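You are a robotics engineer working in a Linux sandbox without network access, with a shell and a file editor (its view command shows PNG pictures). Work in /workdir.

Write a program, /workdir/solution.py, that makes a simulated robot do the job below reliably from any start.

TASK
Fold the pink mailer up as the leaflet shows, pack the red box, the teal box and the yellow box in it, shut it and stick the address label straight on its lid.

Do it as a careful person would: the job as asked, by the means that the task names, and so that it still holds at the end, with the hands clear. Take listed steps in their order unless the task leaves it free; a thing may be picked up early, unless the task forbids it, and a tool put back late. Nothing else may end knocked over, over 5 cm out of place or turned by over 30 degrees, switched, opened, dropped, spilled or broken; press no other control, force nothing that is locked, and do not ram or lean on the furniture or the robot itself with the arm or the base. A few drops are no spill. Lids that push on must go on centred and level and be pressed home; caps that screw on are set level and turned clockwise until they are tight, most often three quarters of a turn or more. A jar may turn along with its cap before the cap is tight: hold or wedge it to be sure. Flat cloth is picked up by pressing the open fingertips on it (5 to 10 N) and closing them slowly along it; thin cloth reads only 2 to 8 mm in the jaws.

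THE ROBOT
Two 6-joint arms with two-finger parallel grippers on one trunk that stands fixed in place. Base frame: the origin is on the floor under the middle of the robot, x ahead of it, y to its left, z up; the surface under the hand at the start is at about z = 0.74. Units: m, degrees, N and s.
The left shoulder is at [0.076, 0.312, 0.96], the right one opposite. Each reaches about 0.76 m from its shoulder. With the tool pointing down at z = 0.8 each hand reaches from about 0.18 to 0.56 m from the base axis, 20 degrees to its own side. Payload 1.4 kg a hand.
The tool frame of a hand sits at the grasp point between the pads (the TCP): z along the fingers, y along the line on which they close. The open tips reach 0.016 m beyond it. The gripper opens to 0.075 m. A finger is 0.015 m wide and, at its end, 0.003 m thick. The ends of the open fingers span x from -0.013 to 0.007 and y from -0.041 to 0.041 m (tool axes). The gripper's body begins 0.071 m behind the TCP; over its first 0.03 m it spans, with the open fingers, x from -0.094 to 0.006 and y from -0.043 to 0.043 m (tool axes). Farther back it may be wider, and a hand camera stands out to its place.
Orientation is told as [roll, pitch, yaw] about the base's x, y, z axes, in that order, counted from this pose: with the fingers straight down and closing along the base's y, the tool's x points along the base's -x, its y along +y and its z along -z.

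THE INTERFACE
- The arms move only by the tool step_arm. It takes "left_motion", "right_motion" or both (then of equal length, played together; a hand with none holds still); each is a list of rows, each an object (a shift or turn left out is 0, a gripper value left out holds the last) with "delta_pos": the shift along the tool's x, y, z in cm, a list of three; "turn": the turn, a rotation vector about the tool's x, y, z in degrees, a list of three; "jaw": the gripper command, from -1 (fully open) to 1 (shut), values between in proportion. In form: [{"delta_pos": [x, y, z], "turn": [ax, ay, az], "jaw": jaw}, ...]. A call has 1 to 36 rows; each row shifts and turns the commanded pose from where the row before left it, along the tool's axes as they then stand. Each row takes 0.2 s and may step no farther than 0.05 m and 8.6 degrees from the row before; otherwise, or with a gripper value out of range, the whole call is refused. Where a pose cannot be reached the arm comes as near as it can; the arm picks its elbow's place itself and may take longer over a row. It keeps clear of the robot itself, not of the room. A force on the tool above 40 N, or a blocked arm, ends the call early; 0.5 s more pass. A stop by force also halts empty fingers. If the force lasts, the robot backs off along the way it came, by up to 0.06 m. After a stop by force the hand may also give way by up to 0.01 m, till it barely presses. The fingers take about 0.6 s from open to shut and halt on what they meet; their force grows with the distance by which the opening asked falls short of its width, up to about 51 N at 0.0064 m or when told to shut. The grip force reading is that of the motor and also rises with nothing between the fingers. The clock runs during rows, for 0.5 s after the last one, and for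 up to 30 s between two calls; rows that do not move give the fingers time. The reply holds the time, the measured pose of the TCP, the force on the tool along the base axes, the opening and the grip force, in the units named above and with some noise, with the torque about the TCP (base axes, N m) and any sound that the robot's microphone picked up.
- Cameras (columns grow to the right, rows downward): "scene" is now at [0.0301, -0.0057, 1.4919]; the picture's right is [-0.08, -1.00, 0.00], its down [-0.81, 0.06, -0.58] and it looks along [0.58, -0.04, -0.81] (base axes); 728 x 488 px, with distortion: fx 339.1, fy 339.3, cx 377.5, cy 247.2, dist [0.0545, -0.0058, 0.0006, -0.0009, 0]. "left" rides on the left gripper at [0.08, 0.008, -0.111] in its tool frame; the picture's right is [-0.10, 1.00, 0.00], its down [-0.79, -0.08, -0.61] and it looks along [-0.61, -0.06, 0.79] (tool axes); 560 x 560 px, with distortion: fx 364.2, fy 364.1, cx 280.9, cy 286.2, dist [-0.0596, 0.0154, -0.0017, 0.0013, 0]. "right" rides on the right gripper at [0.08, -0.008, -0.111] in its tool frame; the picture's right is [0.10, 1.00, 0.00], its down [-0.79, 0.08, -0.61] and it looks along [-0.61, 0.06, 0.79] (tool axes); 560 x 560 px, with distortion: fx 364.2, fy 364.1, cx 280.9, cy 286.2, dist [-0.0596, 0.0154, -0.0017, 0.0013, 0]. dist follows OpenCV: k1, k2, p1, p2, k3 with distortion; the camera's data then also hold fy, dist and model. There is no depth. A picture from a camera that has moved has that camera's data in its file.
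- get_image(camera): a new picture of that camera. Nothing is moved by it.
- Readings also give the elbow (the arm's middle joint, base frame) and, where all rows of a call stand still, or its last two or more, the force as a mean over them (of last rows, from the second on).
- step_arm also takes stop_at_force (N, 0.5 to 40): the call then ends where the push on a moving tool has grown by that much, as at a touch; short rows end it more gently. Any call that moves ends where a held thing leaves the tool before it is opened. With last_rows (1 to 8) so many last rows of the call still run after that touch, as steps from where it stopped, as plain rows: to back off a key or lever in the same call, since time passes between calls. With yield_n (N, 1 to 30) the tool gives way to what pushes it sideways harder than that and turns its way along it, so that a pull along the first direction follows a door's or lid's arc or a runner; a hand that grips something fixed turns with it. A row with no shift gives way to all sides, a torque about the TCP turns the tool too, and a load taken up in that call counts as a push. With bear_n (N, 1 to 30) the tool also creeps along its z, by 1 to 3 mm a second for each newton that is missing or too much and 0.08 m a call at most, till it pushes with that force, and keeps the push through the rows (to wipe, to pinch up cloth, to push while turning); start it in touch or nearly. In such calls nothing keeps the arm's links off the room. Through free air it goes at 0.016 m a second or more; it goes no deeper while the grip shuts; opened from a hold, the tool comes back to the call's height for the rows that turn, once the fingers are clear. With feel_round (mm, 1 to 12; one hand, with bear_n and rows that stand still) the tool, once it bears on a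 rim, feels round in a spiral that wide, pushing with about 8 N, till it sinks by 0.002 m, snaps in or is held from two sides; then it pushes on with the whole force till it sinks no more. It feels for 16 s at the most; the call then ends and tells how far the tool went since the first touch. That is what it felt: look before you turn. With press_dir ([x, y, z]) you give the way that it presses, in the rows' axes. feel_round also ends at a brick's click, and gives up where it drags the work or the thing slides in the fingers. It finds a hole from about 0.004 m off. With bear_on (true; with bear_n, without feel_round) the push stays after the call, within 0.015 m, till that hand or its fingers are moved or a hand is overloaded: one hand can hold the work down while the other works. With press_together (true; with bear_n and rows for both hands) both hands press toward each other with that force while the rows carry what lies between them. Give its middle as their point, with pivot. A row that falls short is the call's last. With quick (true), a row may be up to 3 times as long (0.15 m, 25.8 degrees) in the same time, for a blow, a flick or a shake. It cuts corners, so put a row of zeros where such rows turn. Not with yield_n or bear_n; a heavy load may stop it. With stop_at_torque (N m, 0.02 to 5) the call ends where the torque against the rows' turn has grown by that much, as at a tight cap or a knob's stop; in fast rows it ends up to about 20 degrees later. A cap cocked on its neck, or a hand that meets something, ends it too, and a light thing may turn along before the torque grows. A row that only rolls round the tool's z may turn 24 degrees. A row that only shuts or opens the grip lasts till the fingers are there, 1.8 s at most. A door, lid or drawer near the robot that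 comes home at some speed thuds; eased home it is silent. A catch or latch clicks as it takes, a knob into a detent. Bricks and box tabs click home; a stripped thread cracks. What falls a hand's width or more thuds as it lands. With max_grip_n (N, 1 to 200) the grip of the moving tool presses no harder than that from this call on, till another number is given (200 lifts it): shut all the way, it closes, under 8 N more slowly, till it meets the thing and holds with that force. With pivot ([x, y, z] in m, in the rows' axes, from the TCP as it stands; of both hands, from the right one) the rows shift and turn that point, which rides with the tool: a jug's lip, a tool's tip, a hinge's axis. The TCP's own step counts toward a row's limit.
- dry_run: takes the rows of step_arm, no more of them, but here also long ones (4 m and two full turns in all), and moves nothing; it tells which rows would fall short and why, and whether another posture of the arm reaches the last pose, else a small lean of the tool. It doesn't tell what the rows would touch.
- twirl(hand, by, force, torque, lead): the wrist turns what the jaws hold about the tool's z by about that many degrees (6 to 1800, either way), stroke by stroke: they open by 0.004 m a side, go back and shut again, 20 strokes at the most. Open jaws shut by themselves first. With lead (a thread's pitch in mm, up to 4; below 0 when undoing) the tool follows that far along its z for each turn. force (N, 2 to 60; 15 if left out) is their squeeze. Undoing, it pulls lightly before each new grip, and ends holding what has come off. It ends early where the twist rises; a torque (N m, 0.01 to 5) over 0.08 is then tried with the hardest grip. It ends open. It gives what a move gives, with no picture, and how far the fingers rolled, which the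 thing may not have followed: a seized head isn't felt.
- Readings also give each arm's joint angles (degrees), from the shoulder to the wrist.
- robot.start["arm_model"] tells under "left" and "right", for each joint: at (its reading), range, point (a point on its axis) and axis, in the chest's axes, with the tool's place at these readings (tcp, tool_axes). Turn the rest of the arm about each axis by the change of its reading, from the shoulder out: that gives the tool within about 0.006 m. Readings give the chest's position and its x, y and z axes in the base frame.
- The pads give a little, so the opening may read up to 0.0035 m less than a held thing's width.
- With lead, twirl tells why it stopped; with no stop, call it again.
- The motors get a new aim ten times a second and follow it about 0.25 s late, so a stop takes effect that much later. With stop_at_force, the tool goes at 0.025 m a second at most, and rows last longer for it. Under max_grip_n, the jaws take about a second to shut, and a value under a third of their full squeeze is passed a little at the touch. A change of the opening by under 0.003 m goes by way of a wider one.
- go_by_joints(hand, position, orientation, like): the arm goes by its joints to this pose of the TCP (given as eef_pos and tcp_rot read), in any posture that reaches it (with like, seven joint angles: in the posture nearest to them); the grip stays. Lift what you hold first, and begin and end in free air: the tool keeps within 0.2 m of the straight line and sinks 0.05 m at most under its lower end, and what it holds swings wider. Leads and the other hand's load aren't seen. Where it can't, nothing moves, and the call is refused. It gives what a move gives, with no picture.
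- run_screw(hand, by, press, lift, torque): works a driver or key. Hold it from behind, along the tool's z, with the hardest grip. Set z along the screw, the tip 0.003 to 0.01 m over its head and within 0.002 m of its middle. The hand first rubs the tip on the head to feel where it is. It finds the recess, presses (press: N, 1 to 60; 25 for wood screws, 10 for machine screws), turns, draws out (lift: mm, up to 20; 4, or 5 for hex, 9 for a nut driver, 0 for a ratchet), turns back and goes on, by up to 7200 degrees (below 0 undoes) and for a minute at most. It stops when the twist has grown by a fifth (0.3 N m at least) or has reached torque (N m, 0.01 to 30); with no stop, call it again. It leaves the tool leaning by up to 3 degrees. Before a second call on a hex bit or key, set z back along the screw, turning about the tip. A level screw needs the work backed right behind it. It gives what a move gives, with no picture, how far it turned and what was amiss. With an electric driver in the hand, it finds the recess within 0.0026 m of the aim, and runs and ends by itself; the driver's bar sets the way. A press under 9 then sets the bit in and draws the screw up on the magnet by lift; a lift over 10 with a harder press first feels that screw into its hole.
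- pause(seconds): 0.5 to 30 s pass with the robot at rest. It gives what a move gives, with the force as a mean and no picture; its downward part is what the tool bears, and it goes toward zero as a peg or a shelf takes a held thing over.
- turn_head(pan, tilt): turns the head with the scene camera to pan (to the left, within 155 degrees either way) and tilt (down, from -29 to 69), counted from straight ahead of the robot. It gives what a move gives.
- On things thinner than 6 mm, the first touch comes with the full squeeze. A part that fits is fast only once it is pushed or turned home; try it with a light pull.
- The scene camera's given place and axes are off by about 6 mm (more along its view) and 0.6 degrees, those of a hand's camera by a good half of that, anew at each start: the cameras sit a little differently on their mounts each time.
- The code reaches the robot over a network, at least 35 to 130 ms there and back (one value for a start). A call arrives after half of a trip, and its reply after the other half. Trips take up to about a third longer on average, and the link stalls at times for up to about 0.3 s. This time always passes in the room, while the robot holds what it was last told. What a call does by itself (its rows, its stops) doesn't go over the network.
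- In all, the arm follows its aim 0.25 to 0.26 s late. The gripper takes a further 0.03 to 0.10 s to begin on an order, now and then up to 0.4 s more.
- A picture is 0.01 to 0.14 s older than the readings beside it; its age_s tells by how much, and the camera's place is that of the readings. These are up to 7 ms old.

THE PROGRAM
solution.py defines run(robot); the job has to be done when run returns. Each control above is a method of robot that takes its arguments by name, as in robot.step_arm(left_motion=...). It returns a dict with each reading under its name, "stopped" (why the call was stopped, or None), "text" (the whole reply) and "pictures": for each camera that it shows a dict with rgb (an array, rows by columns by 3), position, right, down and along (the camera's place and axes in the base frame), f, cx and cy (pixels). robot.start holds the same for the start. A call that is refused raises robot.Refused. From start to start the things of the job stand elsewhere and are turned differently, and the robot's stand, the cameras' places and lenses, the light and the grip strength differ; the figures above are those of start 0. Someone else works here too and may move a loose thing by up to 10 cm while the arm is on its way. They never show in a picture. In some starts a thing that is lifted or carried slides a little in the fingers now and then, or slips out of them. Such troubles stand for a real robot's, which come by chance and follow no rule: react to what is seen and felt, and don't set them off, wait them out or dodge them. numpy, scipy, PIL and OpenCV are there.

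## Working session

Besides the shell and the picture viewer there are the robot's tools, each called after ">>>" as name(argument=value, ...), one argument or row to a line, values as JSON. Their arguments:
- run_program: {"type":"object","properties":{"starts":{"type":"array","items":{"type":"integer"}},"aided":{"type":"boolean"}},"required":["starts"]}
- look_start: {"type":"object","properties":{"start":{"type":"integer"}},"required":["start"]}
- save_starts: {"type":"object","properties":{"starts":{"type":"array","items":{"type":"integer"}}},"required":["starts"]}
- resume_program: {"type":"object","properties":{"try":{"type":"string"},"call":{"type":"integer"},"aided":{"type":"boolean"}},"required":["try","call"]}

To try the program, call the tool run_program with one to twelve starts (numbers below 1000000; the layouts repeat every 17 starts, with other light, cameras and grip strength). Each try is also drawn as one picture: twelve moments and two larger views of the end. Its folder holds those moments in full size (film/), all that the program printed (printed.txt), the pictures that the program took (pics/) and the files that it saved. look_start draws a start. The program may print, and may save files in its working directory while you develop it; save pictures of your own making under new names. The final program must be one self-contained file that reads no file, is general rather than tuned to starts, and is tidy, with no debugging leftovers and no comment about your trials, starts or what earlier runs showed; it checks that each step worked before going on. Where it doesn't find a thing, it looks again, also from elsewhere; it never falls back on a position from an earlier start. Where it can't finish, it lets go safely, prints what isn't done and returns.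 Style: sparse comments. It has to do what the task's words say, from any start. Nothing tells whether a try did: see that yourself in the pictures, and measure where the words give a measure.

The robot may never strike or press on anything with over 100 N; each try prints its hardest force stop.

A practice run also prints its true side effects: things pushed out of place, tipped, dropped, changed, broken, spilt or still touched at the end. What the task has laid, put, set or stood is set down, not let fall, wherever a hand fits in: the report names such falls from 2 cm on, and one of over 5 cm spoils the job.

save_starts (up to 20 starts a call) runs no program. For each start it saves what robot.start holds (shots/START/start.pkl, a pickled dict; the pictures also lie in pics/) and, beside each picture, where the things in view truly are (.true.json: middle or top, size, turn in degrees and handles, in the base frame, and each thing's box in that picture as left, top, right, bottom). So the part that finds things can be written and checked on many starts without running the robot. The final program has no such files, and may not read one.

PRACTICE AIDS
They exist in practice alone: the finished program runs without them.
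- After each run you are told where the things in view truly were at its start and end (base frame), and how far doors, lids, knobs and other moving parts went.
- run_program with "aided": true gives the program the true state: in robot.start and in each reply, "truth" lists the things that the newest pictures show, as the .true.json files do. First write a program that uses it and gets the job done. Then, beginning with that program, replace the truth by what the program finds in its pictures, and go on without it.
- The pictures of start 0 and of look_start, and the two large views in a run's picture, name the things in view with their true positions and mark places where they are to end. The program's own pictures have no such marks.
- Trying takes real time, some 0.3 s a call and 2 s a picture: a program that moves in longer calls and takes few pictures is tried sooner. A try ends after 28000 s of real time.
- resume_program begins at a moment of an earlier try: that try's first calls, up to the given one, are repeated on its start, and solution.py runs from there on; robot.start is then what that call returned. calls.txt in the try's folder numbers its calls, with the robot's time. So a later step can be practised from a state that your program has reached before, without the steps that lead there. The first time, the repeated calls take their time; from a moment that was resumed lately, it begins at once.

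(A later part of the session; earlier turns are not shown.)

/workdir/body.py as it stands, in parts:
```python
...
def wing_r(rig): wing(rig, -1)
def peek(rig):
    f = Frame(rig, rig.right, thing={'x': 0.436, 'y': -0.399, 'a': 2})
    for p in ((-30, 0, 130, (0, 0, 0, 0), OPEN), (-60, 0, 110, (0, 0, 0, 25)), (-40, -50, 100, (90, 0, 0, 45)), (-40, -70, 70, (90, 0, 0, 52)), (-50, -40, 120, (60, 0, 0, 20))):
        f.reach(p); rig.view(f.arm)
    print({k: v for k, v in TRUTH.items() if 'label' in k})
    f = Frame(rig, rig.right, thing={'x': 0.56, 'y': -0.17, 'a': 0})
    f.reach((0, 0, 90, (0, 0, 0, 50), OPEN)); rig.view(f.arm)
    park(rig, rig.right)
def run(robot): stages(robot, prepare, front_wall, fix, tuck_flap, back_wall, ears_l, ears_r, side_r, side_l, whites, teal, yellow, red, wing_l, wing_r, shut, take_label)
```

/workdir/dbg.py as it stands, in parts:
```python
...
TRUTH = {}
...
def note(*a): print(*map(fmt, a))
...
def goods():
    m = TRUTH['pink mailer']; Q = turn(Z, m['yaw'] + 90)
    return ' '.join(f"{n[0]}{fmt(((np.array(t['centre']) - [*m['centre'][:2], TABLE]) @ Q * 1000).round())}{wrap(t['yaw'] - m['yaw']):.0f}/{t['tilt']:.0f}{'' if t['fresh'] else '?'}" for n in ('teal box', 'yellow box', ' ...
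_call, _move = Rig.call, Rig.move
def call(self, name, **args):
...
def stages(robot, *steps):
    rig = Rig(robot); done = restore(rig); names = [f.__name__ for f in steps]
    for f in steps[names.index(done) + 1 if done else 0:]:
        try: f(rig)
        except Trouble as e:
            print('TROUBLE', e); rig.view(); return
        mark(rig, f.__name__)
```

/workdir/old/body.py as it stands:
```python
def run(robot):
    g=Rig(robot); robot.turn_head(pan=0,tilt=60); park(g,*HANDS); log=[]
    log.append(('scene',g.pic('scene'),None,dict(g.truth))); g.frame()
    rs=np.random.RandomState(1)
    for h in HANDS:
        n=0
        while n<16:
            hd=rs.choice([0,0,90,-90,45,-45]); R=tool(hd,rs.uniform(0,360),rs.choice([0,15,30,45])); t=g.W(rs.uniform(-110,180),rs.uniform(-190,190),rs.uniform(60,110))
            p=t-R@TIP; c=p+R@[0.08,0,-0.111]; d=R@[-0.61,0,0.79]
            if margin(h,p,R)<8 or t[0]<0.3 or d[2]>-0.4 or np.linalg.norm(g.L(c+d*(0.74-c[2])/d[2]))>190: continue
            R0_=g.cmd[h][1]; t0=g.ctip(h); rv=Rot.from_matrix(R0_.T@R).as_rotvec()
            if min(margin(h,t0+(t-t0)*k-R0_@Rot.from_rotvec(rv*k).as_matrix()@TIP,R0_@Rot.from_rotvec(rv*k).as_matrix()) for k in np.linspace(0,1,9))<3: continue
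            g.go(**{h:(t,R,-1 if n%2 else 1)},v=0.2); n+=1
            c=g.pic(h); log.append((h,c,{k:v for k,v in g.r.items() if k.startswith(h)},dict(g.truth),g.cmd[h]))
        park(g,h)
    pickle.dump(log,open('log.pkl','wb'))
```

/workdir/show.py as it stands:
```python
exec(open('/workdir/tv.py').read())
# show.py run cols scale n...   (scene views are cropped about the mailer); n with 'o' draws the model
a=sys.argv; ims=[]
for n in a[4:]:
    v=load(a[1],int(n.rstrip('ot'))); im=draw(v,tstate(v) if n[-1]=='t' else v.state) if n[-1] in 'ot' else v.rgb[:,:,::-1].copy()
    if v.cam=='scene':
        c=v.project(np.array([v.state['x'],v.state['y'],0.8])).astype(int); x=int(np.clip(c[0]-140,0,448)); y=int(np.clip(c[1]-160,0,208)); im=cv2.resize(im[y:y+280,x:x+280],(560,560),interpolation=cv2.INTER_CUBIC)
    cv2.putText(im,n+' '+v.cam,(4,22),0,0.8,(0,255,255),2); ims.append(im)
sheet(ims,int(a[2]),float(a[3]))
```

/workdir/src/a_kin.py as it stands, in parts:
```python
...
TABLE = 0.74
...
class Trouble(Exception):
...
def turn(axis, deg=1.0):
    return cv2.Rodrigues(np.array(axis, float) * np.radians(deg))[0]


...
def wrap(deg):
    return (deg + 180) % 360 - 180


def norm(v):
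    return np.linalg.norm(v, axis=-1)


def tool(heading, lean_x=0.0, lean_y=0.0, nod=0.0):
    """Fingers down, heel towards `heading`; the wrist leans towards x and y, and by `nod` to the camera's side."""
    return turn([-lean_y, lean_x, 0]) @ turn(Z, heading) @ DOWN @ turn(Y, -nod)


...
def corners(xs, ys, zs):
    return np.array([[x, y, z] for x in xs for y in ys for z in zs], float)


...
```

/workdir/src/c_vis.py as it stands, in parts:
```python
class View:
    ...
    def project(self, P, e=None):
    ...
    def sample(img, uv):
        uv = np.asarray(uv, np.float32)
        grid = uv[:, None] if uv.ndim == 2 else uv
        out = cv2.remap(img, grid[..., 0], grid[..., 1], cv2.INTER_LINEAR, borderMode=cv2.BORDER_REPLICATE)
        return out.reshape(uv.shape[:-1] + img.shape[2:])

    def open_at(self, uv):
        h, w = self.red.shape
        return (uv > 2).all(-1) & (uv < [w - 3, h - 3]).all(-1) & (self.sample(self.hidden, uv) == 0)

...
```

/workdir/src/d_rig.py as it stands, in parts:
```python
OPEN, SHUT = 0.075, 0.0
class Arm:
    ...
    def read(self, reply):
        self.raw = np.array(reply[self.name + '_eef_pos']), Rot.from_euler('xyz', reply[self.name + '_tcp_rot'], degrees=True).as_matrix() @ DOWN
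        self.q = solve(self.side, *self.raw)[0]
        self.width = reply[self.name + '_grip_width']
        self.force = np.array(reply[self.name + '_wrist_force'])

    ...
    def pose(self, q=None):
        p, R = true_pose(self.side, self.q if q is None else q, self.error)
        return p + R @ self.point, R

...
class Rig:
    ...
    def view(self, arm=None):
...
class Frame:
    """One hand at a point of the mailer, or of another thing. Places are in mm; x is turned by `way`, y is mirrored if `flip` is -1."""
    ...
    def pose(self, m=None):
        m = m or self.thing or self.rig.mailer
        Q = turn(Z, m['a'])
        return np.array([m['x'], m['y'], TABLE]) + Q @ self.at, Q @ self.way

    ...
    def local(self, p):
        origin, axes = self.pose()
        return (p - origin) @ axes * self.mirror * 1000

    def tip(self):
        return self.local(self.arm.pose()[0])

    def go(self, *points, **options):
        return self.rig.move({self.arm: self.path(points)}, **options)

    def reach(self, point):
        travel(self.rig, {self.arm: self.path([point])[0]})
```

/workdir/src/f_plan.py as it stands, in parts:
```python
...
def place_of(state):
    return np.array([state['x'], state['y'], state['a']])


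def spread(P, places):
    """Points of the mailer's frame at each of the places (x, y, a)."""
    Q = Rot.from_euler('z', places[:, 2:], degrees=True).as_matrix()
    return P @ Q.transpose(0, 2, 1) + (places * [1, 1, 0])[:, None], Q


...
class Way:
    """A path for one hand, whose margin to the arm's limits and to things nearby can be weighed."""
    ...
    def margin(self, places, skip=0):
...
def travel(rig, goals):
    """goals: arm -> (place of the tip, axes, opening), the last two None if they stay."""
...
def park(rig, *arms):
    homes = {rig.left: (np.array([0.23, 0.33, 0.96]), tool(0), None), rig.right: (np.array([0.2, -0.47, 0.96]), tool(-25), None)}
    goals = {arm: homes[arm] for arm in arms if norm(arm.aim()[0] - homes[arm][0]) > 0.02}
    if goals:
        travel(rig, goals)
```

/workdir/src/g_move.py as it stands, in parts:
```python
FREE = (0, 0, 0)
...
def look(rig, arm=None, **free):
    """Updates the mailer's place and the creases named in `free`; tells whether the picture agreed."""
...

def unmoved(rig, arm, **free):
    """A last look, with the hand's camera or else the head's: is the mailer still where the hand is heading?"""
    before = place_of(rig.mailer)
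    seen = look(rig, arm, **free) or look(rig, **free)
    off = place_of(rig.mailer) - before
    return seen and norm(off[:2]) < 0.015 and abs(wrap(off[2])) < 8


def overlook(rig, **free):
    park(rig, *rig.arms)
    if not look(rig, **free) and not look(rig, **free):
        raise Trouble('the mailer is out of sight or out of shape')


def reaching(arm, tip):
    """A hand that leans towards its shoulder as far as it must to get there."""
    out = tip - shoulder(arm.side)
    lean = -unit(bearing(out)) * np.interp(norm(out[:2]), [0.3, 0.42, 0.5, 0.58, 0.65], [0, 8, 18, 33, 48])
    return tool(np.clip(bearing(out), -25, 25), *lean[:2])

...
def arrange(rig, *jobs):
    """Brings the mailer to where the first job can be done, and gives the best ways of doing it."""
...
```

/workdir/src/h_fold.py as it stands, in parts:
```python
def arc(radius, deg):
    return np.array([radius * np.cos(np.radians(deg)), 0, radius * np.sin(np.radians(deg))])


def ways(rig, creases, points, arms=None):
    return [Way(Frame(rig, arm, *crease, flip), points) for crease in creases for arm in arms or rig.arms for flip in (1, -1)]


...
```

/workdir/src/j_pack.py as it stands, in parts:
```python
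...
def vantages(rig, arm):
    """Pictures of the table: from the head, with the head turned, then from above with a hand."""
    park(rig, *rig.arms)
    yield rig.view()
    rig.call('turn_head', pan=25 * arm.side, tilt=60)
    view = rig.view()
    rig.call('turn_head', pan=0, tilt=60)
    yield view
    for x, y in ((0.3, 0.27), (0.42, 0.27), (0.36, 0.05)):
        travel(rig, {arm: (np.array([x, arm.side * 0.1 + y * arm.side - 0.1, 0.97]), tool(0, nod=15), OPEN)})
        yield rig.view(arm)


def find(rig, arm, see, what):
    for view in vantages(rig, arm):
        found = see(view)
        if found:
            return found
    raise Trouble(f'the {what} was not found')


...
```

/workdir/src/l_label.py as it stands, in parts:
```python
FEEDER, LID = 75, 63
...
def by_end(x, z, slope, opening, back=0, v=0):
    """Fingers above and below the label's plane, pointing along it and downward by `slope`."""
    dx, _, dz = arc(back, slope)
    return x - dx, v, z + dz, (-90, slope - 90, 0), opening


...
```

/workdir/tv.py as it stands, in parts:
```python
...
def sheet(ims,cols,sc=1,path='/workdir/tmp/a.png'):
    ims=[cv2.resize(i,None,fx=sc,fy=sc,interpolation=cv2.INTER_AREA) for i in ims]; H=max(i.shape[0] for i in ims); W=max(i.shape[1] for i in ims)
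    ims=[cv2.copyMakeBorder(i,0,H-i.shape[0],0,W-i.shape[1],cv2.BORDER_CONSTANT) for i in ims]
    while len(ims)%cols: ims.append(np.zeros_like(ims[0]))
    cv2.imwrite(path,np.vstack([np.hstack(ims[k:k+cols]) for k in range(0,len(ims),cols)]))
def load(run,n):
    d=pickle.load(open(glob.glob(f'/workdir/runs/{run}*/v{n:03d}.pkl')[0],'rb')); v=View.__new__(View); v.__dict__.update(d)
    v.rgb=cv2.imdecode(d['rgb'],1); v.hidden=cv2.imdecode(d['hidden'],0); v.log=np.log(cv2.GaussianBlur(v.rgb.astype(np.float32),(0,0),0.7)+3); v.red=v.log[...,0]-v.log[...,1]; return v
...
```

>>> resume_program(
  try="079_start11",
  call=381,
  aided=true,
)

```text
start 11: the program ran to its end; ended at 632 s after 17 calls; force stops 0; side effects: gift label is still touched; picture: runs/080_start11/film.png
truly, at the start (base frame, m): pink mailer middle [0.423, 0.003, 0.741], turned -123.0 degrees; red box middle [0.363, 0.278, 0.759], turned 95.0 degrees; pink mailer inside top [0.426, 0.001, 0.742], turned -123.0 degrees; teal box middle [0.447, 0.285, 0.76], turned 95.0 degrees; yellow box middle [0.532, 0.292, 0.759], turned 95.0 degrees; address label middle [0.436, -0.399, 0.815], turned -88.0 degrees; pink mailer right front ear middle [0.289, -0.045, 0.741], turned to -0.0 degrees (shut 90.0, open 0.0); pink mailer right wall top middle [0.337, -0.127, 0.741], turned to 0.0 degrees (shut 90.0, open 0.0); pink mailer right outer wall middle [0.356, -0.099, 0.741], turned to -0.0 degrees (shut 90.0, open 0.0); pink mailer right inner wall middle [0.319, -0.154, 0.741], turned to 0.0 degrees (shut 90.0, open 0.0); pink mailer front wall middle [0.351, 0.051, 0.741], turned to 0.0 degrees (shut 90.0, open 0.0); pink mailer right back ear middle [0.432, -0.139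, 0.741], turned to 0.0 degrees (shut 90.0, open 0.0); pink mailer back wall middle [0.496, -0.045, 0.741], turned to -0.0 degrees (shut 90.0, open 0.0); pink mailer left front ear middle [0.414, 0.144, 0.741], turned to -0.0 degrees (shut 90.0, open 0.0); pink mailer right lid wing middle [0.51, -0.181, 0.741], turned to 0.0 degrees (shut 90.0, open 0.0); pink mailer left outer wall middle [0.49, 0.105, 0.741], turned to -0.0 degrees (shut 90.0, open 0.0)
truly, at the end (base frame, m): pink mailer middle [0.355, -0.022, 0.741], turned -12.0 degrees; red box middle [0.348, -0.045, 0.751], turned 168.0 degrees; pink mailer inside top [0.356, -0.018, 0.742], turned -12.0 degrees; teal box middle [0.401, -0.001, 0.752], turned 168.0 degrees; yellow box middle [0.335, 0.015, 0.751], turned 167.0 degrees; address label middle [0.436, -0.401, 0.887], turned -88.0 degrees; label feeder middle [0.479, -0.398, 0.777], turned -88.0 degrees; teal display cloth middle [0.605, -0.585, 0.766], its own corners [[0.603, -0.573, 0.741], [0.683, -0.616, 0.741], [0.619, -0.609, 0.793], [0.498, -0.526, 0.741]], 19% lying open; purple gift board middle [0.447, 0.285, 0.745], turned 95.0 degrees; pink mailer front wall middle [0.344, -0.077, 0.772], turned to 90.0 degrees (shut 90.0, open 0.0); pink mailer tuck flap middle [0.344, -0.075, 0.771], turned to 87.8 degrees (shut 90.0, open 0.0); pink mailer right front ear middle [0.435, -0.07, 0.77], turned to 89.5 degrees (shut 90.0, open 0.0); pink mailer right wall top middle [0.442, -0.04, 0.803], turned to 91.7 degrees (shut 90.0, open 0.0); pink mailer left wall top middle [0.268, -0.004, 0.803], turned to 89.1 degrees (shut 90.0, open 0.0); pink mailer right lid wing middle [0.435, -0.038, 0.778], turned to 90.9 degrees (shut 90.0, open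 0.0); pink mailer right outer wall middle [0.444, -0.04, 0.772], turned to 89.6 degrees (shut 90.0, open 0.0)
truly, parts that move: pink mailer right front ear turns from 90 (shut) to 0 (open) degrees: -0 at the start, -0 to 89.5 on the way, 89.5 at the end; pink mailer right wall top turns from 90 (shut) to 0 (open) degrees: 0 at the start, 0 to 91.7 on the way, 91.7 at the end; pink mailer right outer wall turns from 90 (shut) to 0 (open) degrees: -0 at the start, -0 to 89.6 on the way, 89.6 at the end; pink mailer right inner wall turns from 90 (shut) to 0 (open) degrees: 0 at the start, 0 to 87.6 on the way, 87.6 at the end; pink mailer front wall turns from 90 (shut) to 0 (open) degrees: 0 at the start, 0 to 91.1 on the way, 90 at the end; pink mailer right back ear turns from 90 (shut) to 0 (open) degrees: 0 at the start, 0 to 89.5 on the way, 89.5 at the end; pink mailer back wall turns from 90 (shut) to 0 (open) degrees: -0 at the start, -0 to 90.4 on the way, 90.4 at the end; pink mailer left front ear turns from 90 (shut) to 0 (open) degrees: -0 at the start, -0 to 89.5 on the way, 89.5 at the end
resumed after shut
label [439.8 -398.1 1.6] 0.68
label [438.4 -394.3 2.8] 0.84
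[11.1 15.9 23.7 33.5 44.6]
at       r c [-358 -132 80] d [0 0 0] w 33.5 F [-1 1 1] | M355,-22,78 TF88
grip     r c [-357 -130 77] d [-1 -2 5] w 0.4 F [0 -2 3] | M355,-22,78 TF88
t[30 -41 12]-180/0 y[32 27 11]179/0 r[-24 2 11]-180/0 a[-352 -159 79]-76/0
peel     r c [-357 -130 85] d [1 0 2] w 0.4 F [1 0 -1] | M355,-22,78 TF88
{'name': 'address label', 'centre': [0.435, -0.398, 0.822], 'size': [0.05, 0.08, 0.0], 'yaw': -88.0, 'tilt': 9, 'foot_top_z': [0.815, 0.83], 'fresh': True}
peel     r c [-357 -130 100] d [1 0 2] w 0.4 F [1 -1 -1] | M355,-22,78 TF88
{'name': 'address label', 'centre': [0.434, -0.398, 0.83], 'size': [0.05, 0.08, 0.0], 'yaw': -88.0, 'tilt': 22, 'foot_top_z': [0.815, 0.844], 'fresh': True}
peel     r c [-357 -130 120] d [1 -1 2] w 0.4 F [0 -2 -1] | M355,-22,78 TF88
{'name': 'address label', 'centre': [0.434, -0.399, 0.849], 'size': [0.05, 0.08, 0.0], 'yaw': -88.0, 'tilt': 25, 'foot_top_z': [0.832, 0.866], 'fresh': True}
peel     r c [-357 -130 155] d [0 -3 4] w 0.4 F [0 1 -2] | M355,-22,78 TF88
{'name': 'address label', 'centre': [0.436, -0.401, 0.887], 'size': [0.05, 0.08, 0.0], 'yaw': -88.0, 'tilt': 25, 'foot_top_z': [0.871, 0.904], 'fresh': True}
== take_label: call 405 t 631.3 view 103 M355,-22,78 TF88
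```

```bash
cd /workdir && python3 show.py 080 3 0.8 97 98 99 100 101 102
```

```text
(no output)
```

View /workdir/tmp/a.png

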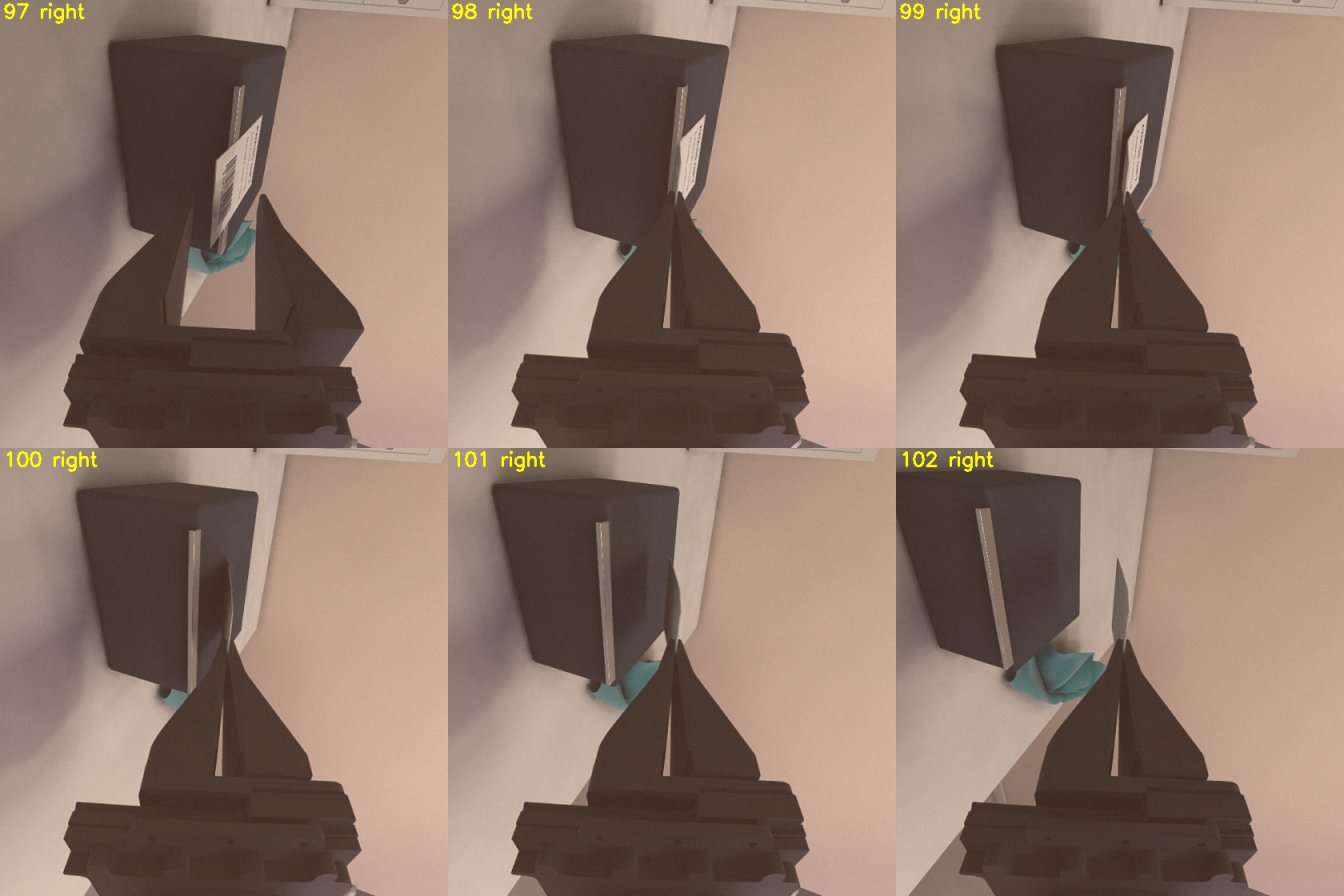

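```bash
cd /workdir && cat >> src/l_label.py <<'E'


SPOT = -22
LAY = [by_end(x, z, 18, SHUT, v=SPOT) for x, z in ((-22, 125), (-22, 100), (-22, 88), (-26, 76), (-28, 68))]


def dab(u, v, lean, opening=SHUT, force=5):
    hand = (-90, lean, 0)
    return [(u, v, LID + 7, hand, opening, FREE), (u, v, LID - 1, None, None, (0, 0, -force)), (u, v, LID - 1), (u, v, LID + 7, None, None, FREE)]


def label_job(rig):
    return [ways(rig, [(0, 0, 0)], LAY, [rig.right]), ways(rig, [(0, 0, 0)], dab(30, SPOT, 30) + dab(-10, SPOT, 30), [rig.left])]


def stick_label(rig):
    work, press = arrange(rig, label_job(rig))
    m, p = work.frame, press.frame
    m.arm.load = 0.07
    m.reach(LAY[0])
    look(rig, m.arm)
    p.reach((70, SPOT, 110, (-90, 30, 0), SHUT))
    look(rig, p.arm)
    m.go(LAY[1], speed=0.05, free=True, tag='above')
    note(goods())
    for point in LAY[2:]:
        m.go(point, speed=0.04, tag='lay')
        note(goods())
    rig.view(p.arm)
    p.go((30, SPOT, 85), dab(30, SPOT, 30)[0], free=True)
    p.go(*dab(30, SPOT, 30), *dab(12, SPOT, 30), *dab(-6, SPOT, 30)[:3], speed=0.05, tag='dab')
    note(goods())
    m.go(by_end(-28, 72, 18, 0.01, v=SPOT), wait=2, tag='open')
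    rig.view(p.arm)
    for x in (-36, -46, -70):
        m.go(by_end(x, 72, 18, 0.01, v=SPOT), speed=0.03, tag='out')
        note(goods())
        rig.view(p.arm)
    m.arm.load = 0
    m.go(by_end(-110, 110, 25, 0.01, v=SPOT), free=True)
    p.go(dab(-6, SPOT, 30)[3], *dab(-20, SPOT, 30), *dab(-34, SPOT, 30), (20, SPOT, 110), speed=0.05, tag='dab')
    rig.view(p.arm)
    note(TRUTH['address label'], goods())
    overlook(rig)
E
sed -i 's/shut, take_label)/shut, take_label, stick_label)/' body.py; ./mk 080
```

```text
080_start11 {'prepare': 45, 'fix': 82, 'tuck_flap': 99, 'back_wall': 138, 'ears_l': 162, 'ears_r': 178, 'side_r': 214, 'whites': 246, 'teal': 265, 'yellow': 283, 'red': 299, 'wing_l': 326, 'wing_r': 343, 'shut': 381, 'take_label': 396}
06:08:15
```

>>> resume_program(
  try="080_start11",
  call=396,
  aided=true,
)

```text
start 11: the program ran to its end; ended at 660 s after 24 calls; force stops 0; side effects: none; picture: runs/081_start11/film.png
truly, at the start (base frame, m): pink mailer middle [0.423, 0.003, 0.741], turned -123.0 degrees; red box middle [0.363, 0.278, 0.759], turned 95.0 degrees; pink mailer inside top [0.426, 0.001, 0.742], turned -123.0 degrees; teal box middle [0.447, 0.285, 0.76], turned 95.0 degrees; yellow box middle [0.532, 0.292, 0.759], turned 95.0 degrees; address label middle [0.436, -0.399, 0.815], turned -88.0 degrees; pink mailer right front ear middle [0.289, -0.045, 0.741], turned to -0.0 degrees (shut 90.0, open 0.0); pink mailer right wall top middle [0.337, -0.127, 0.741], turned to 0.0 degrees (shut 90.0, open 0.0); pink mailer right outer wall middle [0.356, -0.099, 0.741], turned to -0.0 degrees (shut 90.0, open 0.0); pink mailer right inner wall middle [0.319, -0.154, 0.741], turned to 0.0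 degrees (shut 90.0, open 0.0); pink mailer front wall middle [0.351, 0.051, 0.741], turned to 0.0 degrees (shut 90.0, open 0.0); pink mailer right back ear middle [0.432, -0.139, 0.741], turned to 0.0 degrees (shut 90.0, open 0.0); pink mailer back wall middle [0.496, -0.045, 0.741], turned to -0.0 degrees (shut 90.0, open 0.0); pink mailer left front ear middle [0.414, 0.144, 0.741], turned to -0.0 degrees (shut 90.0, open 0.0); pink mailer right lid wing middle [0.51, -0.181, 0.741], turned to 0.0 degrees (shut 90.0, open 0.0); pink mailer left outer wall middle [0.49, 0.105, 0.741], turned to -0.0 degrees (shut 90.0, open 0.0)
truly, at the end (base frame, m): address label middle [0.374, -0.034, 0.803], turned -12.0 degrees; purple gift board middle [0.447, 0.285, 0.745], turned 95.0 degrees; label feeder middle [0.479, -0.398, 0.777], turned -88.0 degrees; pink mailer left wall top middle [0.268, -0.005, 0.803], turned to 89.1 degrees (shut 90.0, open 0.0); pink mailer back wall middle [0.366, 0.03, 0.772], turned to 91.2 degrees (shut 90.0, open 0.0); pink mailer left lid wing middle [0.274, -0.007, 0.778], turned to 91.5 degrees (shut 90.0, open 0.0); pink mailer left outer wall middle [0.265, -0.005, 0.772], turned to 89.6 degrees (shut 90.0, open 0.0); pink mailer lid middle [0.354, -0.024, 0.801], turned to 91.0 degrees (shut 90.0, open 0.0); yellow polishing cloth middle [0.59, 0.477, 0.757], its own corners [[0.492, 0.499, 0.741], [0.532, 0.48, 0.742], [0.667, 0.432, 0.741], [0.653, 0.562, 0.741]], 27% lying open
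truly, parts that move: pink mailer right front ear turns from 90 (shut) to 0 (open) degrees: -0 at the start, -0 to -0 on the way, -0 at the end; pink mailer right wall top turns from 90 (shut) to 0 (open) degrees: 0 at the start, 0 to 91.8 on the way, 91.8 at the end; pink mailer right outer wall turns from 90 (shut) to 0 (open) degrees: -0 at the start, -0 to 89.6 on the way, 89.6 at the end; pink mailer right inner wall turns from 90 (shut) to 0 (open) degrees: 0 at the start, 0 to 87.6 on the way, 87.6 at the end; pink mailer front wall turns from 90 (shut) to 0 (open) degrees: 0 at the start, 0 to 90 on the way, 89.2 at the end; pink mailer right back ear turns from 90 (shut) to 0 (open) degrees: 0 at the start, 0 to 0 on the way, 0 at the end; pink mailer back wall turns from 90 (shut) to 0 (open) degrees: -0 at the start, -0 to 91.2 on the way, 91.2 at the end; pink mailer left front ear turns from 90 (shut) to 0 (open) degrees: -0 at the start, -0 to -0 on the way, -0 at the end
resumed after take_label
   ways (np.int64(0), np.int64(0)) 25.63
   look 104 [-3.3 -2.8 -0.1] B92 LID85 F91 147 0.88
   look 105 [1.7 -0.1 -0.2] B95 LID89 F91 62 0.49
above    r c [-22 -21 98] d [0 0 0] w 0.4 F [-1 0 2] | M355,-22,78 BW90 LID92 TF88
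a[-1 -16 88]1/24
lay      r c [-22 -22 88] d [1 -2 2] w 0.4 F [-1 0 1] | M355,-22,78 BW90 LID92 TF88
a[0 -19 80]1/24
lay      r c [-26 -22 76] d [2 -4 2] w 0.4 F [1 0 1] | M355,-22,78 BW90 LID92 TF88
a[-2 -22 73]0/14
lay      r c [-28 -22 68] d [1 -2 0] w 0.4 F [0 2 0] | M355,-22,78 BW90 LID92 TF88
a[-4 -20 68]0/2
dab      l c [-6 -22 62] d [3 2 -1] w 0 F [1 1 7] | M355,-22,78 BW91 LID92 TF88
a[-5 -20 66]0/1
open     r c [-28 -22 72] d [0 -3 1] w 10.3 F [1 -1 -1] | M355,-22,78 BW91 LID91 TF88
out      r c [-36 -22 72] d [0 -1 0] w 10.3 F [0 0 -1] | M355,-22,78 BW91 LID91 TF88
a[-7 -21 66]0/2
out      r c [-46 -22 72] d [0 -2 1] w 10.3 F [0 0 0] | M355,-22,78 BW91 LID91 TF88
a[-7 -21 63]0/2
out      r c [-70 -22 72] d [-1 -1 0] w 10.3 F [1 0 -1] | M355,-22,78 BW91 LID91 TF88
a[-7 -21 63]0/2
dab      l c [20 -22 110] d [1 2 -5] w 0 F [0 -3 0] | M355,-22,78 BW91 LID91 TF89
{'name': 'address label', 'centre': [0.374, -0.034, 0.803], 'size': [0.05, 0.08, 0.0], 'yaw': -12.0, 'tilt': 2, 'foot_top_z': [0.8, 0.806], 'fresh': True} a[-8 -21 63]0/2
   look 112 [2.9 0.1 -0.5] B90 LID83 F92 502 0.99
== stick_label: call 429 t 659.9 view 112 M355,-22,78 BW91 LID91
```

```bash
cd /workdir && python3 show.py 081 3 0.8 106 107 108 109 110 111
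```

```text
(no output)
```

View /workdir/tmp/a.png

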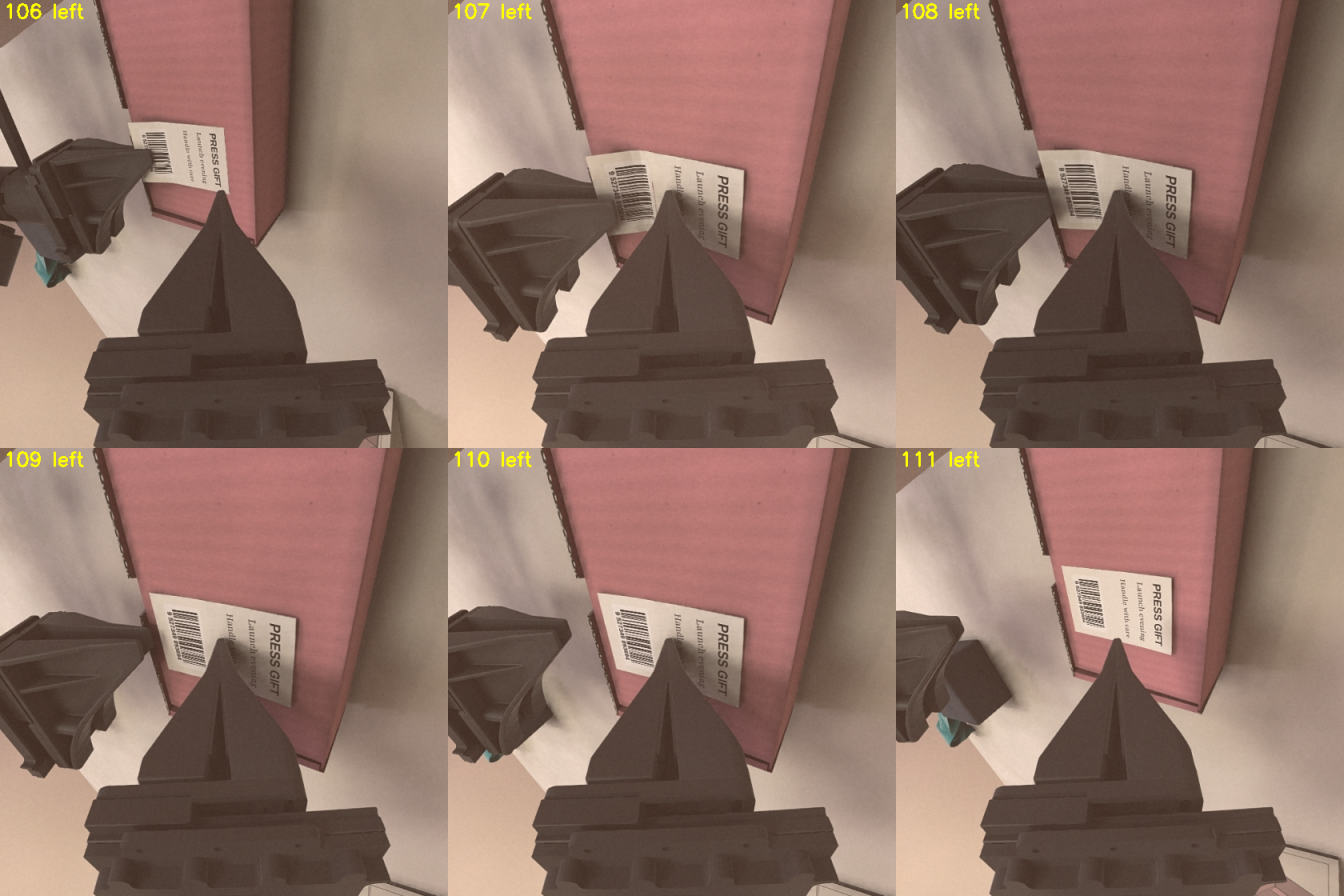

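View /workdir/runs/081_start11/film.png

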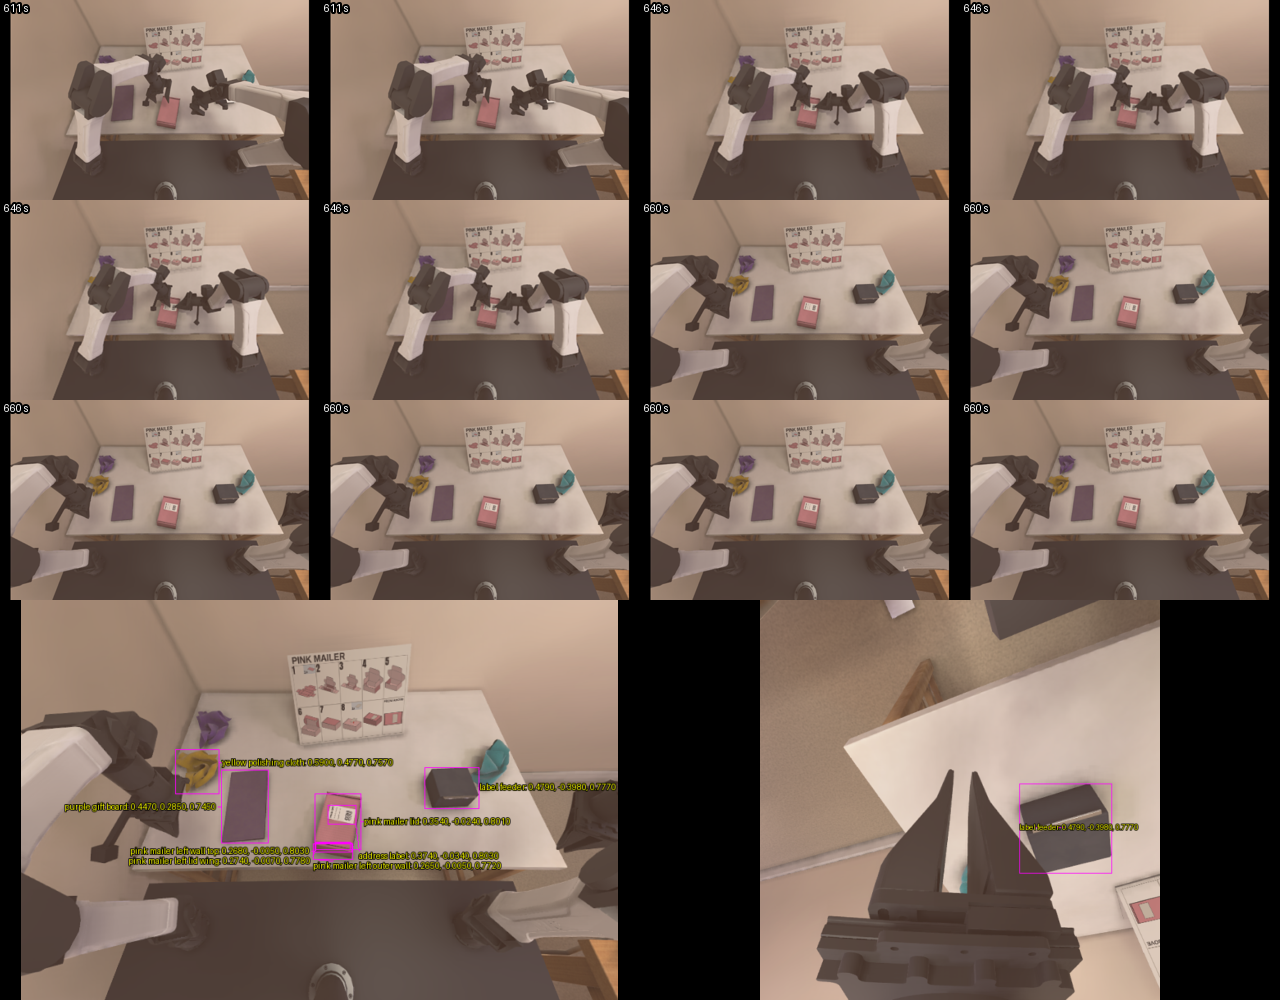

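```bash
cd /workdir && cat > t.py <<'E'
exec(open('/workdir/tv.py').read())
ims=[]
for r,n,(y,x) in (('081',107,(160,150)),('081',110,(160,170)),('081',111,(110,170)),('080',102,(90,170))):
    v=load(r,n); ims.append(cv2.resize(v.rgb[y:y+170,x:x+230,::-1],None,fx=3.2,fy=3.2,interpolation=cv2.INTER_CUBIC))
sheet(ims,2,1)
E
python3 t.py
```

```text
(no output)
```

View /workdir/tmp/a.png

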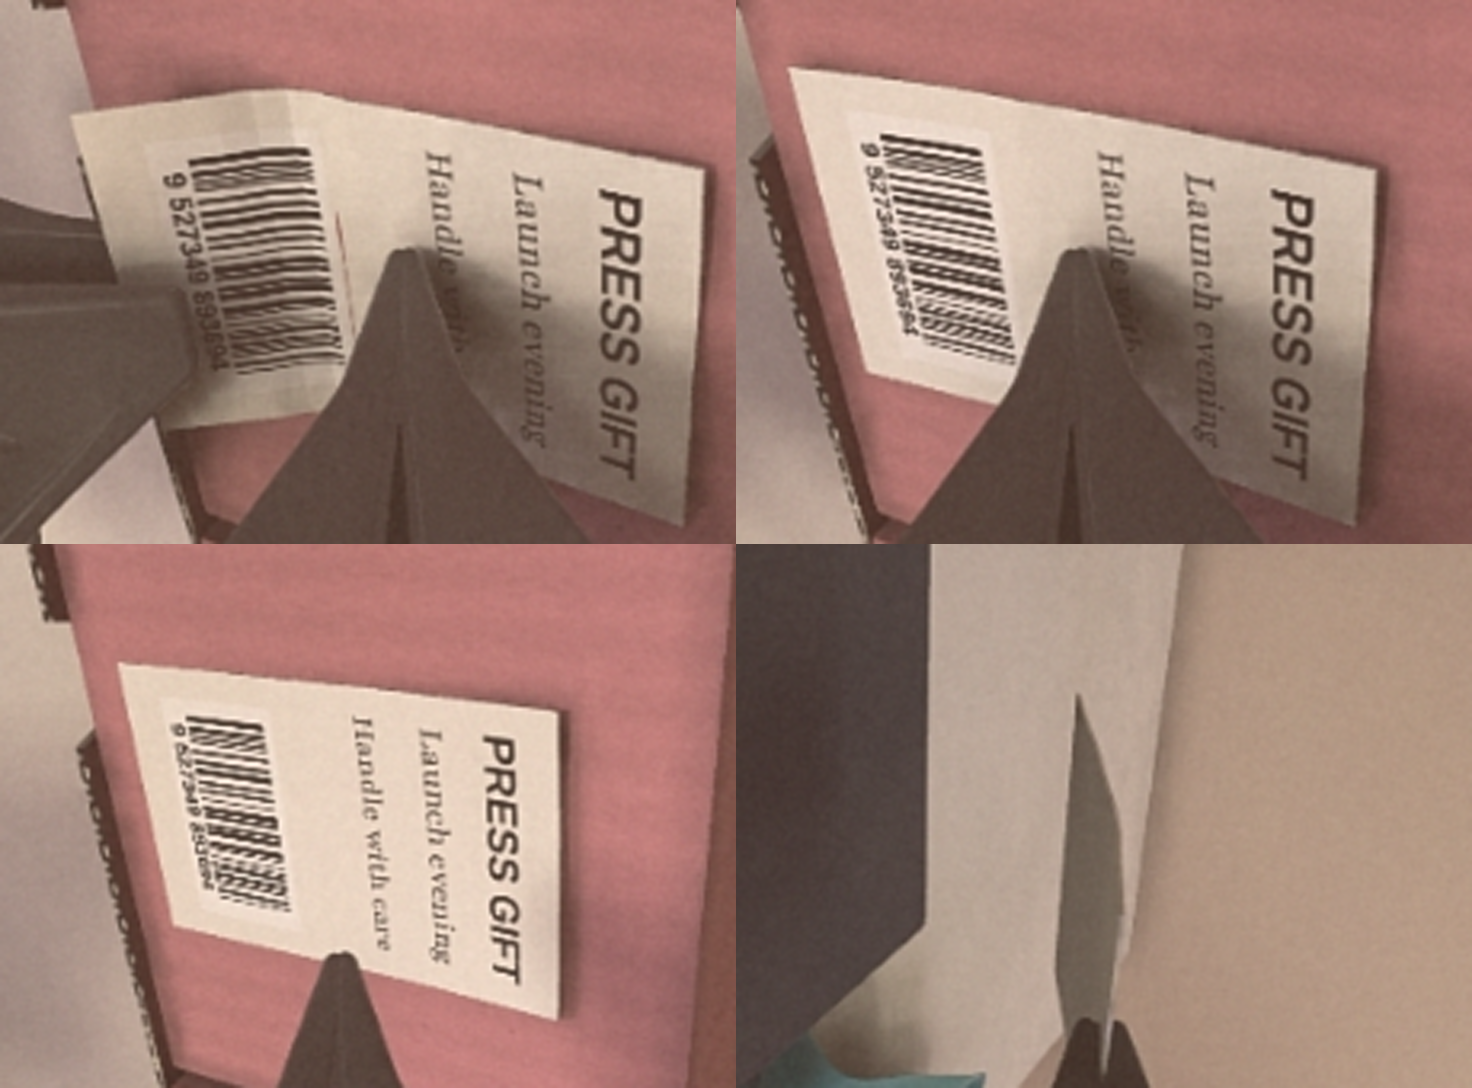

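```bash
cd /workdir && cat > src/l_label.py <<'E'


FEEDER, LID, SPOT = 75, 62.5, -22
LABEL = np.array([0.04, 0.025, 0])
BORDERS = [(np.linspace(a, b, 14) * LABEL, n) for a, b, n in (
    ((1, -0.8, 0), (1, 0.8, 0), X), ((-0.9, 1, 0), (0.9, 1, 0), Y), ((-0.9, -1, 0), (0.9, -1, 0), -Y), ((-1, -0.8, 0), (-1, 0.8, 0), -X))]


def see_label(view, near, reach, swing, height, slope=0):
    """The place of the label, within `reach` and `swing` of a place, or None."""
    light = cv2.morphologyEx(view.log[..., 1], cv2.MORPH_CLOSE, np.ones((3, 3), np.uint8))

    def pixels(P, places):
        return view.project(spread(P @ turn(Y, slope).T + (TABLE + height / 1000) * Z, places)[0])

    def contrast(places, d):
        uv = pixels(np.vstack([P + s * d * n for s in (-1, 1) for P, n in BORDERS]), places)
        (inner, outer), seen = view.sample(light, uv).reshape(-1, 2, 4, 14).swapaxes(0, 1), view.open_at(uv).reshape(-1, 2, 4, 14).all(1)
        return (np.minimum(inner - outer, 1) * seen).sum(-1) / np.maximum(seen.sum(-1), 5)
    offs = np.arange(-reach, reach + 0.001, 0.005)
    places = near + corners(offs, offs, (0,))
    places = places[view.sample(light, pixels(corners((-0.02, 0.02), (-0.015, 0.015), (0,)), places)).max(1) > view.white[1] - 0.6]
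    if not len(places):
        return None
    scores = {a: contrast(places + a * Z, 0.005)[:, :3].min(1) for a in range(-swing, swing + 1, 8)}
    a = max(scores, key=lambda a: scores[a].max())
    place = places[scores[a].argmax()] + a * Z
    for d in (0.004, 0.0025, 0.0015, 0.001):
        tries = place + corners(*np.outer([d, d, 1300 * d], np.linspace(-1, 1, 9)))
        score = contrast(tries, d).sum(1)
        place = np.average(tries, 0, np.exp(30 * (score - score.max())))
    note('   label', place * [1000, 1000, 1], contrast(place[None], 0.003)[0] * 10)
    return dict(zip('xya', place)) if contrast(place[None], 0.003)[0, :3].min() > 0.2 else None


def by_end(x, z, slope, opening, back=0):
    """Fingers above and below the label, pointing along it and downward by `slope`."""
    dx, _, dz = arc(back, slope)
    return x - dx, 0, z + dz, (-90, slope - 90, 0), opening


def take_label(rig):
    """Grips the end that juts out from the feeder, and peels the label off."""
    arm = rig.right
    label = find(rig, arm, lambda view: see_label(view, np.array([0.42, -0.38, 0]), 0.27, 64, FEEDER), 'label')
    Frame(rig, arm, thing=label).reach((-35, 0, FEEDER + 50, (0, 0, 0, 18), OPEN))
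    label = see_label(rig.view(arm), place_of(label), 0.03, 16, FEEDER)
    if not label:
        raise Trouble('the label is not where it was seen')
    m = Frame(rig, arm, thing=label)
    grips = [Way(m, [by_end(-26, FEEDER + 2, slope, 0.036, 45), by_end(-26, FEEDER + 2, slope, 0.036), by_end(-26, FEEDER + 70, slope, SHUT)])
             for slope in range(20, 61, 5)]
    before, at, up = max(grips, key=lambda way: min(way.margin(place_of(label)[None], 2)[0], 7)).points
    note('   slope', 90 + at[3][1])
    m.reach(before)
    m.go(at, speed=0.05, free=True)
    m.go((*at[:4], SHUT), wait=3)
    m.go(up, speed=0.04, free=True, tag='peeled')
    arm.load = 0.07


HOVER = by_end(-23, LID + 32, 12, SHUT)
BESIDE = (75, 0, LID + 50, (-90, 30, 0), SHUT)


def dab(u, lean, force=6):
    return [(u, 0, LID + 8, (-90, lean, 0), SHUT, FREE), (u, 0, LID, None, None, (0, 0, -force)), (u, 0, LID)]


def label_job(rig):
    return [ways(rig, [(0, SPOT, 0)], [HOVER, by_end(-25, LID + 5, 18, SHUT), by_end(-80, LID + 9, 18, SHUT)], [rig.right]),
            ways(rig, [(0, SPOT, 0)], [BESIDE, *dab(0, 30), *dab(0, 0)], [rig.left])]


def stick_label(rig):
    """One hand lays the label on the lid, the other pins it and then rubs it down from its middle outwards."""
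    work, press = arrange(rig, label_job(rig))
    m, p = work.frame, press.frame
    take_label(rig)
    m.reach(by_end(-23, LID + 55, 12, SHUT))
    p.reach(BESIDE)
    check(rig, m.arm)
    m.go(HOVER, speed=0.05, free=True)
    look(rig, p.arm)
    goal = np.array([*m.pose()[0][:2], rig.mailer['a']])
    held = see_label(rig.view(p.arm), goal, 0.025, 16, m.tip()[2] - 8, 17)
    note(goods())
    if not held:
        raise Trouble('the label is not in the hand')
    note('   off', m.local(np.array([held['x'], held['y'], TABLE])), held['a'] - goal[2])
    lay = Frame(rig, m.arm, flip=m.flip, thing=dict(zip('xya', 2 * goal - place_of(held))))
    lay.go(HOVER, speed=0.04, free=True)
    lay.go(by_end(-23, LID + 18, 14, SHUT), by_end(-24, LID + 6, 18, SHUT), speed=0.04, tag='lay')
    note(goods())
    p.go((20, 0, LID + 25), dab(20, 30)[0], free=True)
    p.go(*dab(20, 30), dab(20, 30)[0], *dab(0, 30), speed=0.05, tag='dab')
    lay.go(by_end(-24, LID + 10, 18, 0.01), by_end(-24, LID + 10, 18, 0.01), by_end(-70, LID + 10, 18, 0.01), speed=0.03, tag='out')
    m.arm.load = 0
    lay.go(by_end(-130, LID + 50, 25, 0.01))
    p.go(dab(0, 30)[0], dab(0, 0)[0], speed=0.05, free=True)
    for u, v, lean in ((0, 0, 0), (3, 12, 2), (-3, -12, -2)):
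        down = (u, v, LID, None)
        p.go((u, v, LID + 8, (-90, lean, 0), SHUT), (u, v, LID + 8), (*down, None, (0, 0, -9)), *[(*down, w) for w in np.linspace(0, OPEN, 9)], (*down, OPEN),
             (u, v, LID + 8, None, None, FREE), speed=0.05, tag='rub')
        note(TRUTH['address label'], goods())
    p.go(BESIDE, free=True)
    look(rig, p.arm)
    stuck = see_label(rig.view(p.arm), goal, 0.025, 16, LID)
    note('   stuck', m.local(np.array([stuck['x'], stuck['y'], TABLE])), stuck['a'] - rig.mailer['a'])
    overlook(rig)
E
python3 - <<'E'
s=open('src/g_move.py').read()
a=s.index('def unmoved'); b=s.index('def overlook')
s=s[:a]+'''def unmoved(rig, arm, **free):
    """A last look, with the hand's camera or else the head's: is the mailer still where the hand is heading?"""
    before = rig.mailer
    for camera in (arm, None):
        rig.mailer = before
        seen = look(rig, camera, **free)
        off = place_of(rig.mailer) - place_of(before)
        near = norm(off[:2]) < 0.015 and abs(wrap(off[2])) < 8
        if seen and near:
            break
    return near


def check(rig, arm, **free):
    if not unmoved(rig, arm, **free):
        raise Trouble('the mailer has moved')


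'''+s[b:]
open('src/g_move.py','w').write(s)
s=open('src/j_pack.py').read()
s=s.replace("""    for x, y in ((0.3, 0.27), (0.42, 0.27), (0.36, 0.05)):
        travel(rig, {arm: (np.array([x, arm.side * 0.1 + y * arm.side - 0.1, 0.97]), tool(0, nod=15), OPEN)})""","""    for x, y in ((0.3, 0.36), (0.42, 0.36), (0.36, 0.14)):
        travel(rig, {arm: (np.array([x, y * arm.side - 0.09, 0.97]), tool(0, nod=15), OPEN)})""")
open('src/j_pack.py','w').write(s)
s=open('dbg.py').read()
s=s.replace("""    m = TRUTH['pink mailer']; Q = turn(Z, m['yaw'] + 90)
""","""    m = TRUTH['pink mailer']; Q = turn(Z, m['yaw'] + 90)
    if not m['fresh'] and TRUTH.get('lid', {}).get('now', 0) > 85: m = dict(m, centre=TRUTH['lid']['centre'])
""")
open('dbg.py','w').write(s)
s=open('body.py').read()
a=s.index('def peek'); s=s[:a]+'''def peek(rig):
    f = Frame(rig, rig.right, thing={'x': 0.6, 'y': -0.235, 'a': 0})
    f.reach((0, 0, 110, (0, 0, 0, 50), OPEN)); rig.view(f.arm)
    f.go((20, 20, 100)); rig.view(f.arm)
    park(rig, rig.right)
def run(robot): stages(robot, prepare, front_wall, fix, tuck_flap, back_wall, ears_l, ears_r, side_r, side_l, whites, teal, yellow, red, wing_l, wing_r, shut, stick_label, peek)
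'''
open('body.py','w').write(s)
E
./mk 079
```

```text
079_start11 {'prepare': 45, 'fix': 82, 'tuck_flap': 99, 'back_wall': 138, 'ears_l': 162, 'ears_r': 178, 'side_r': 214, 'whites': 246, 'teal': 265, 'yellow': 283, 'red': 299, 'wing_l': 326, 'wing_r': 343, 'shut': 381, 'peek': 395}
06:12:53
```

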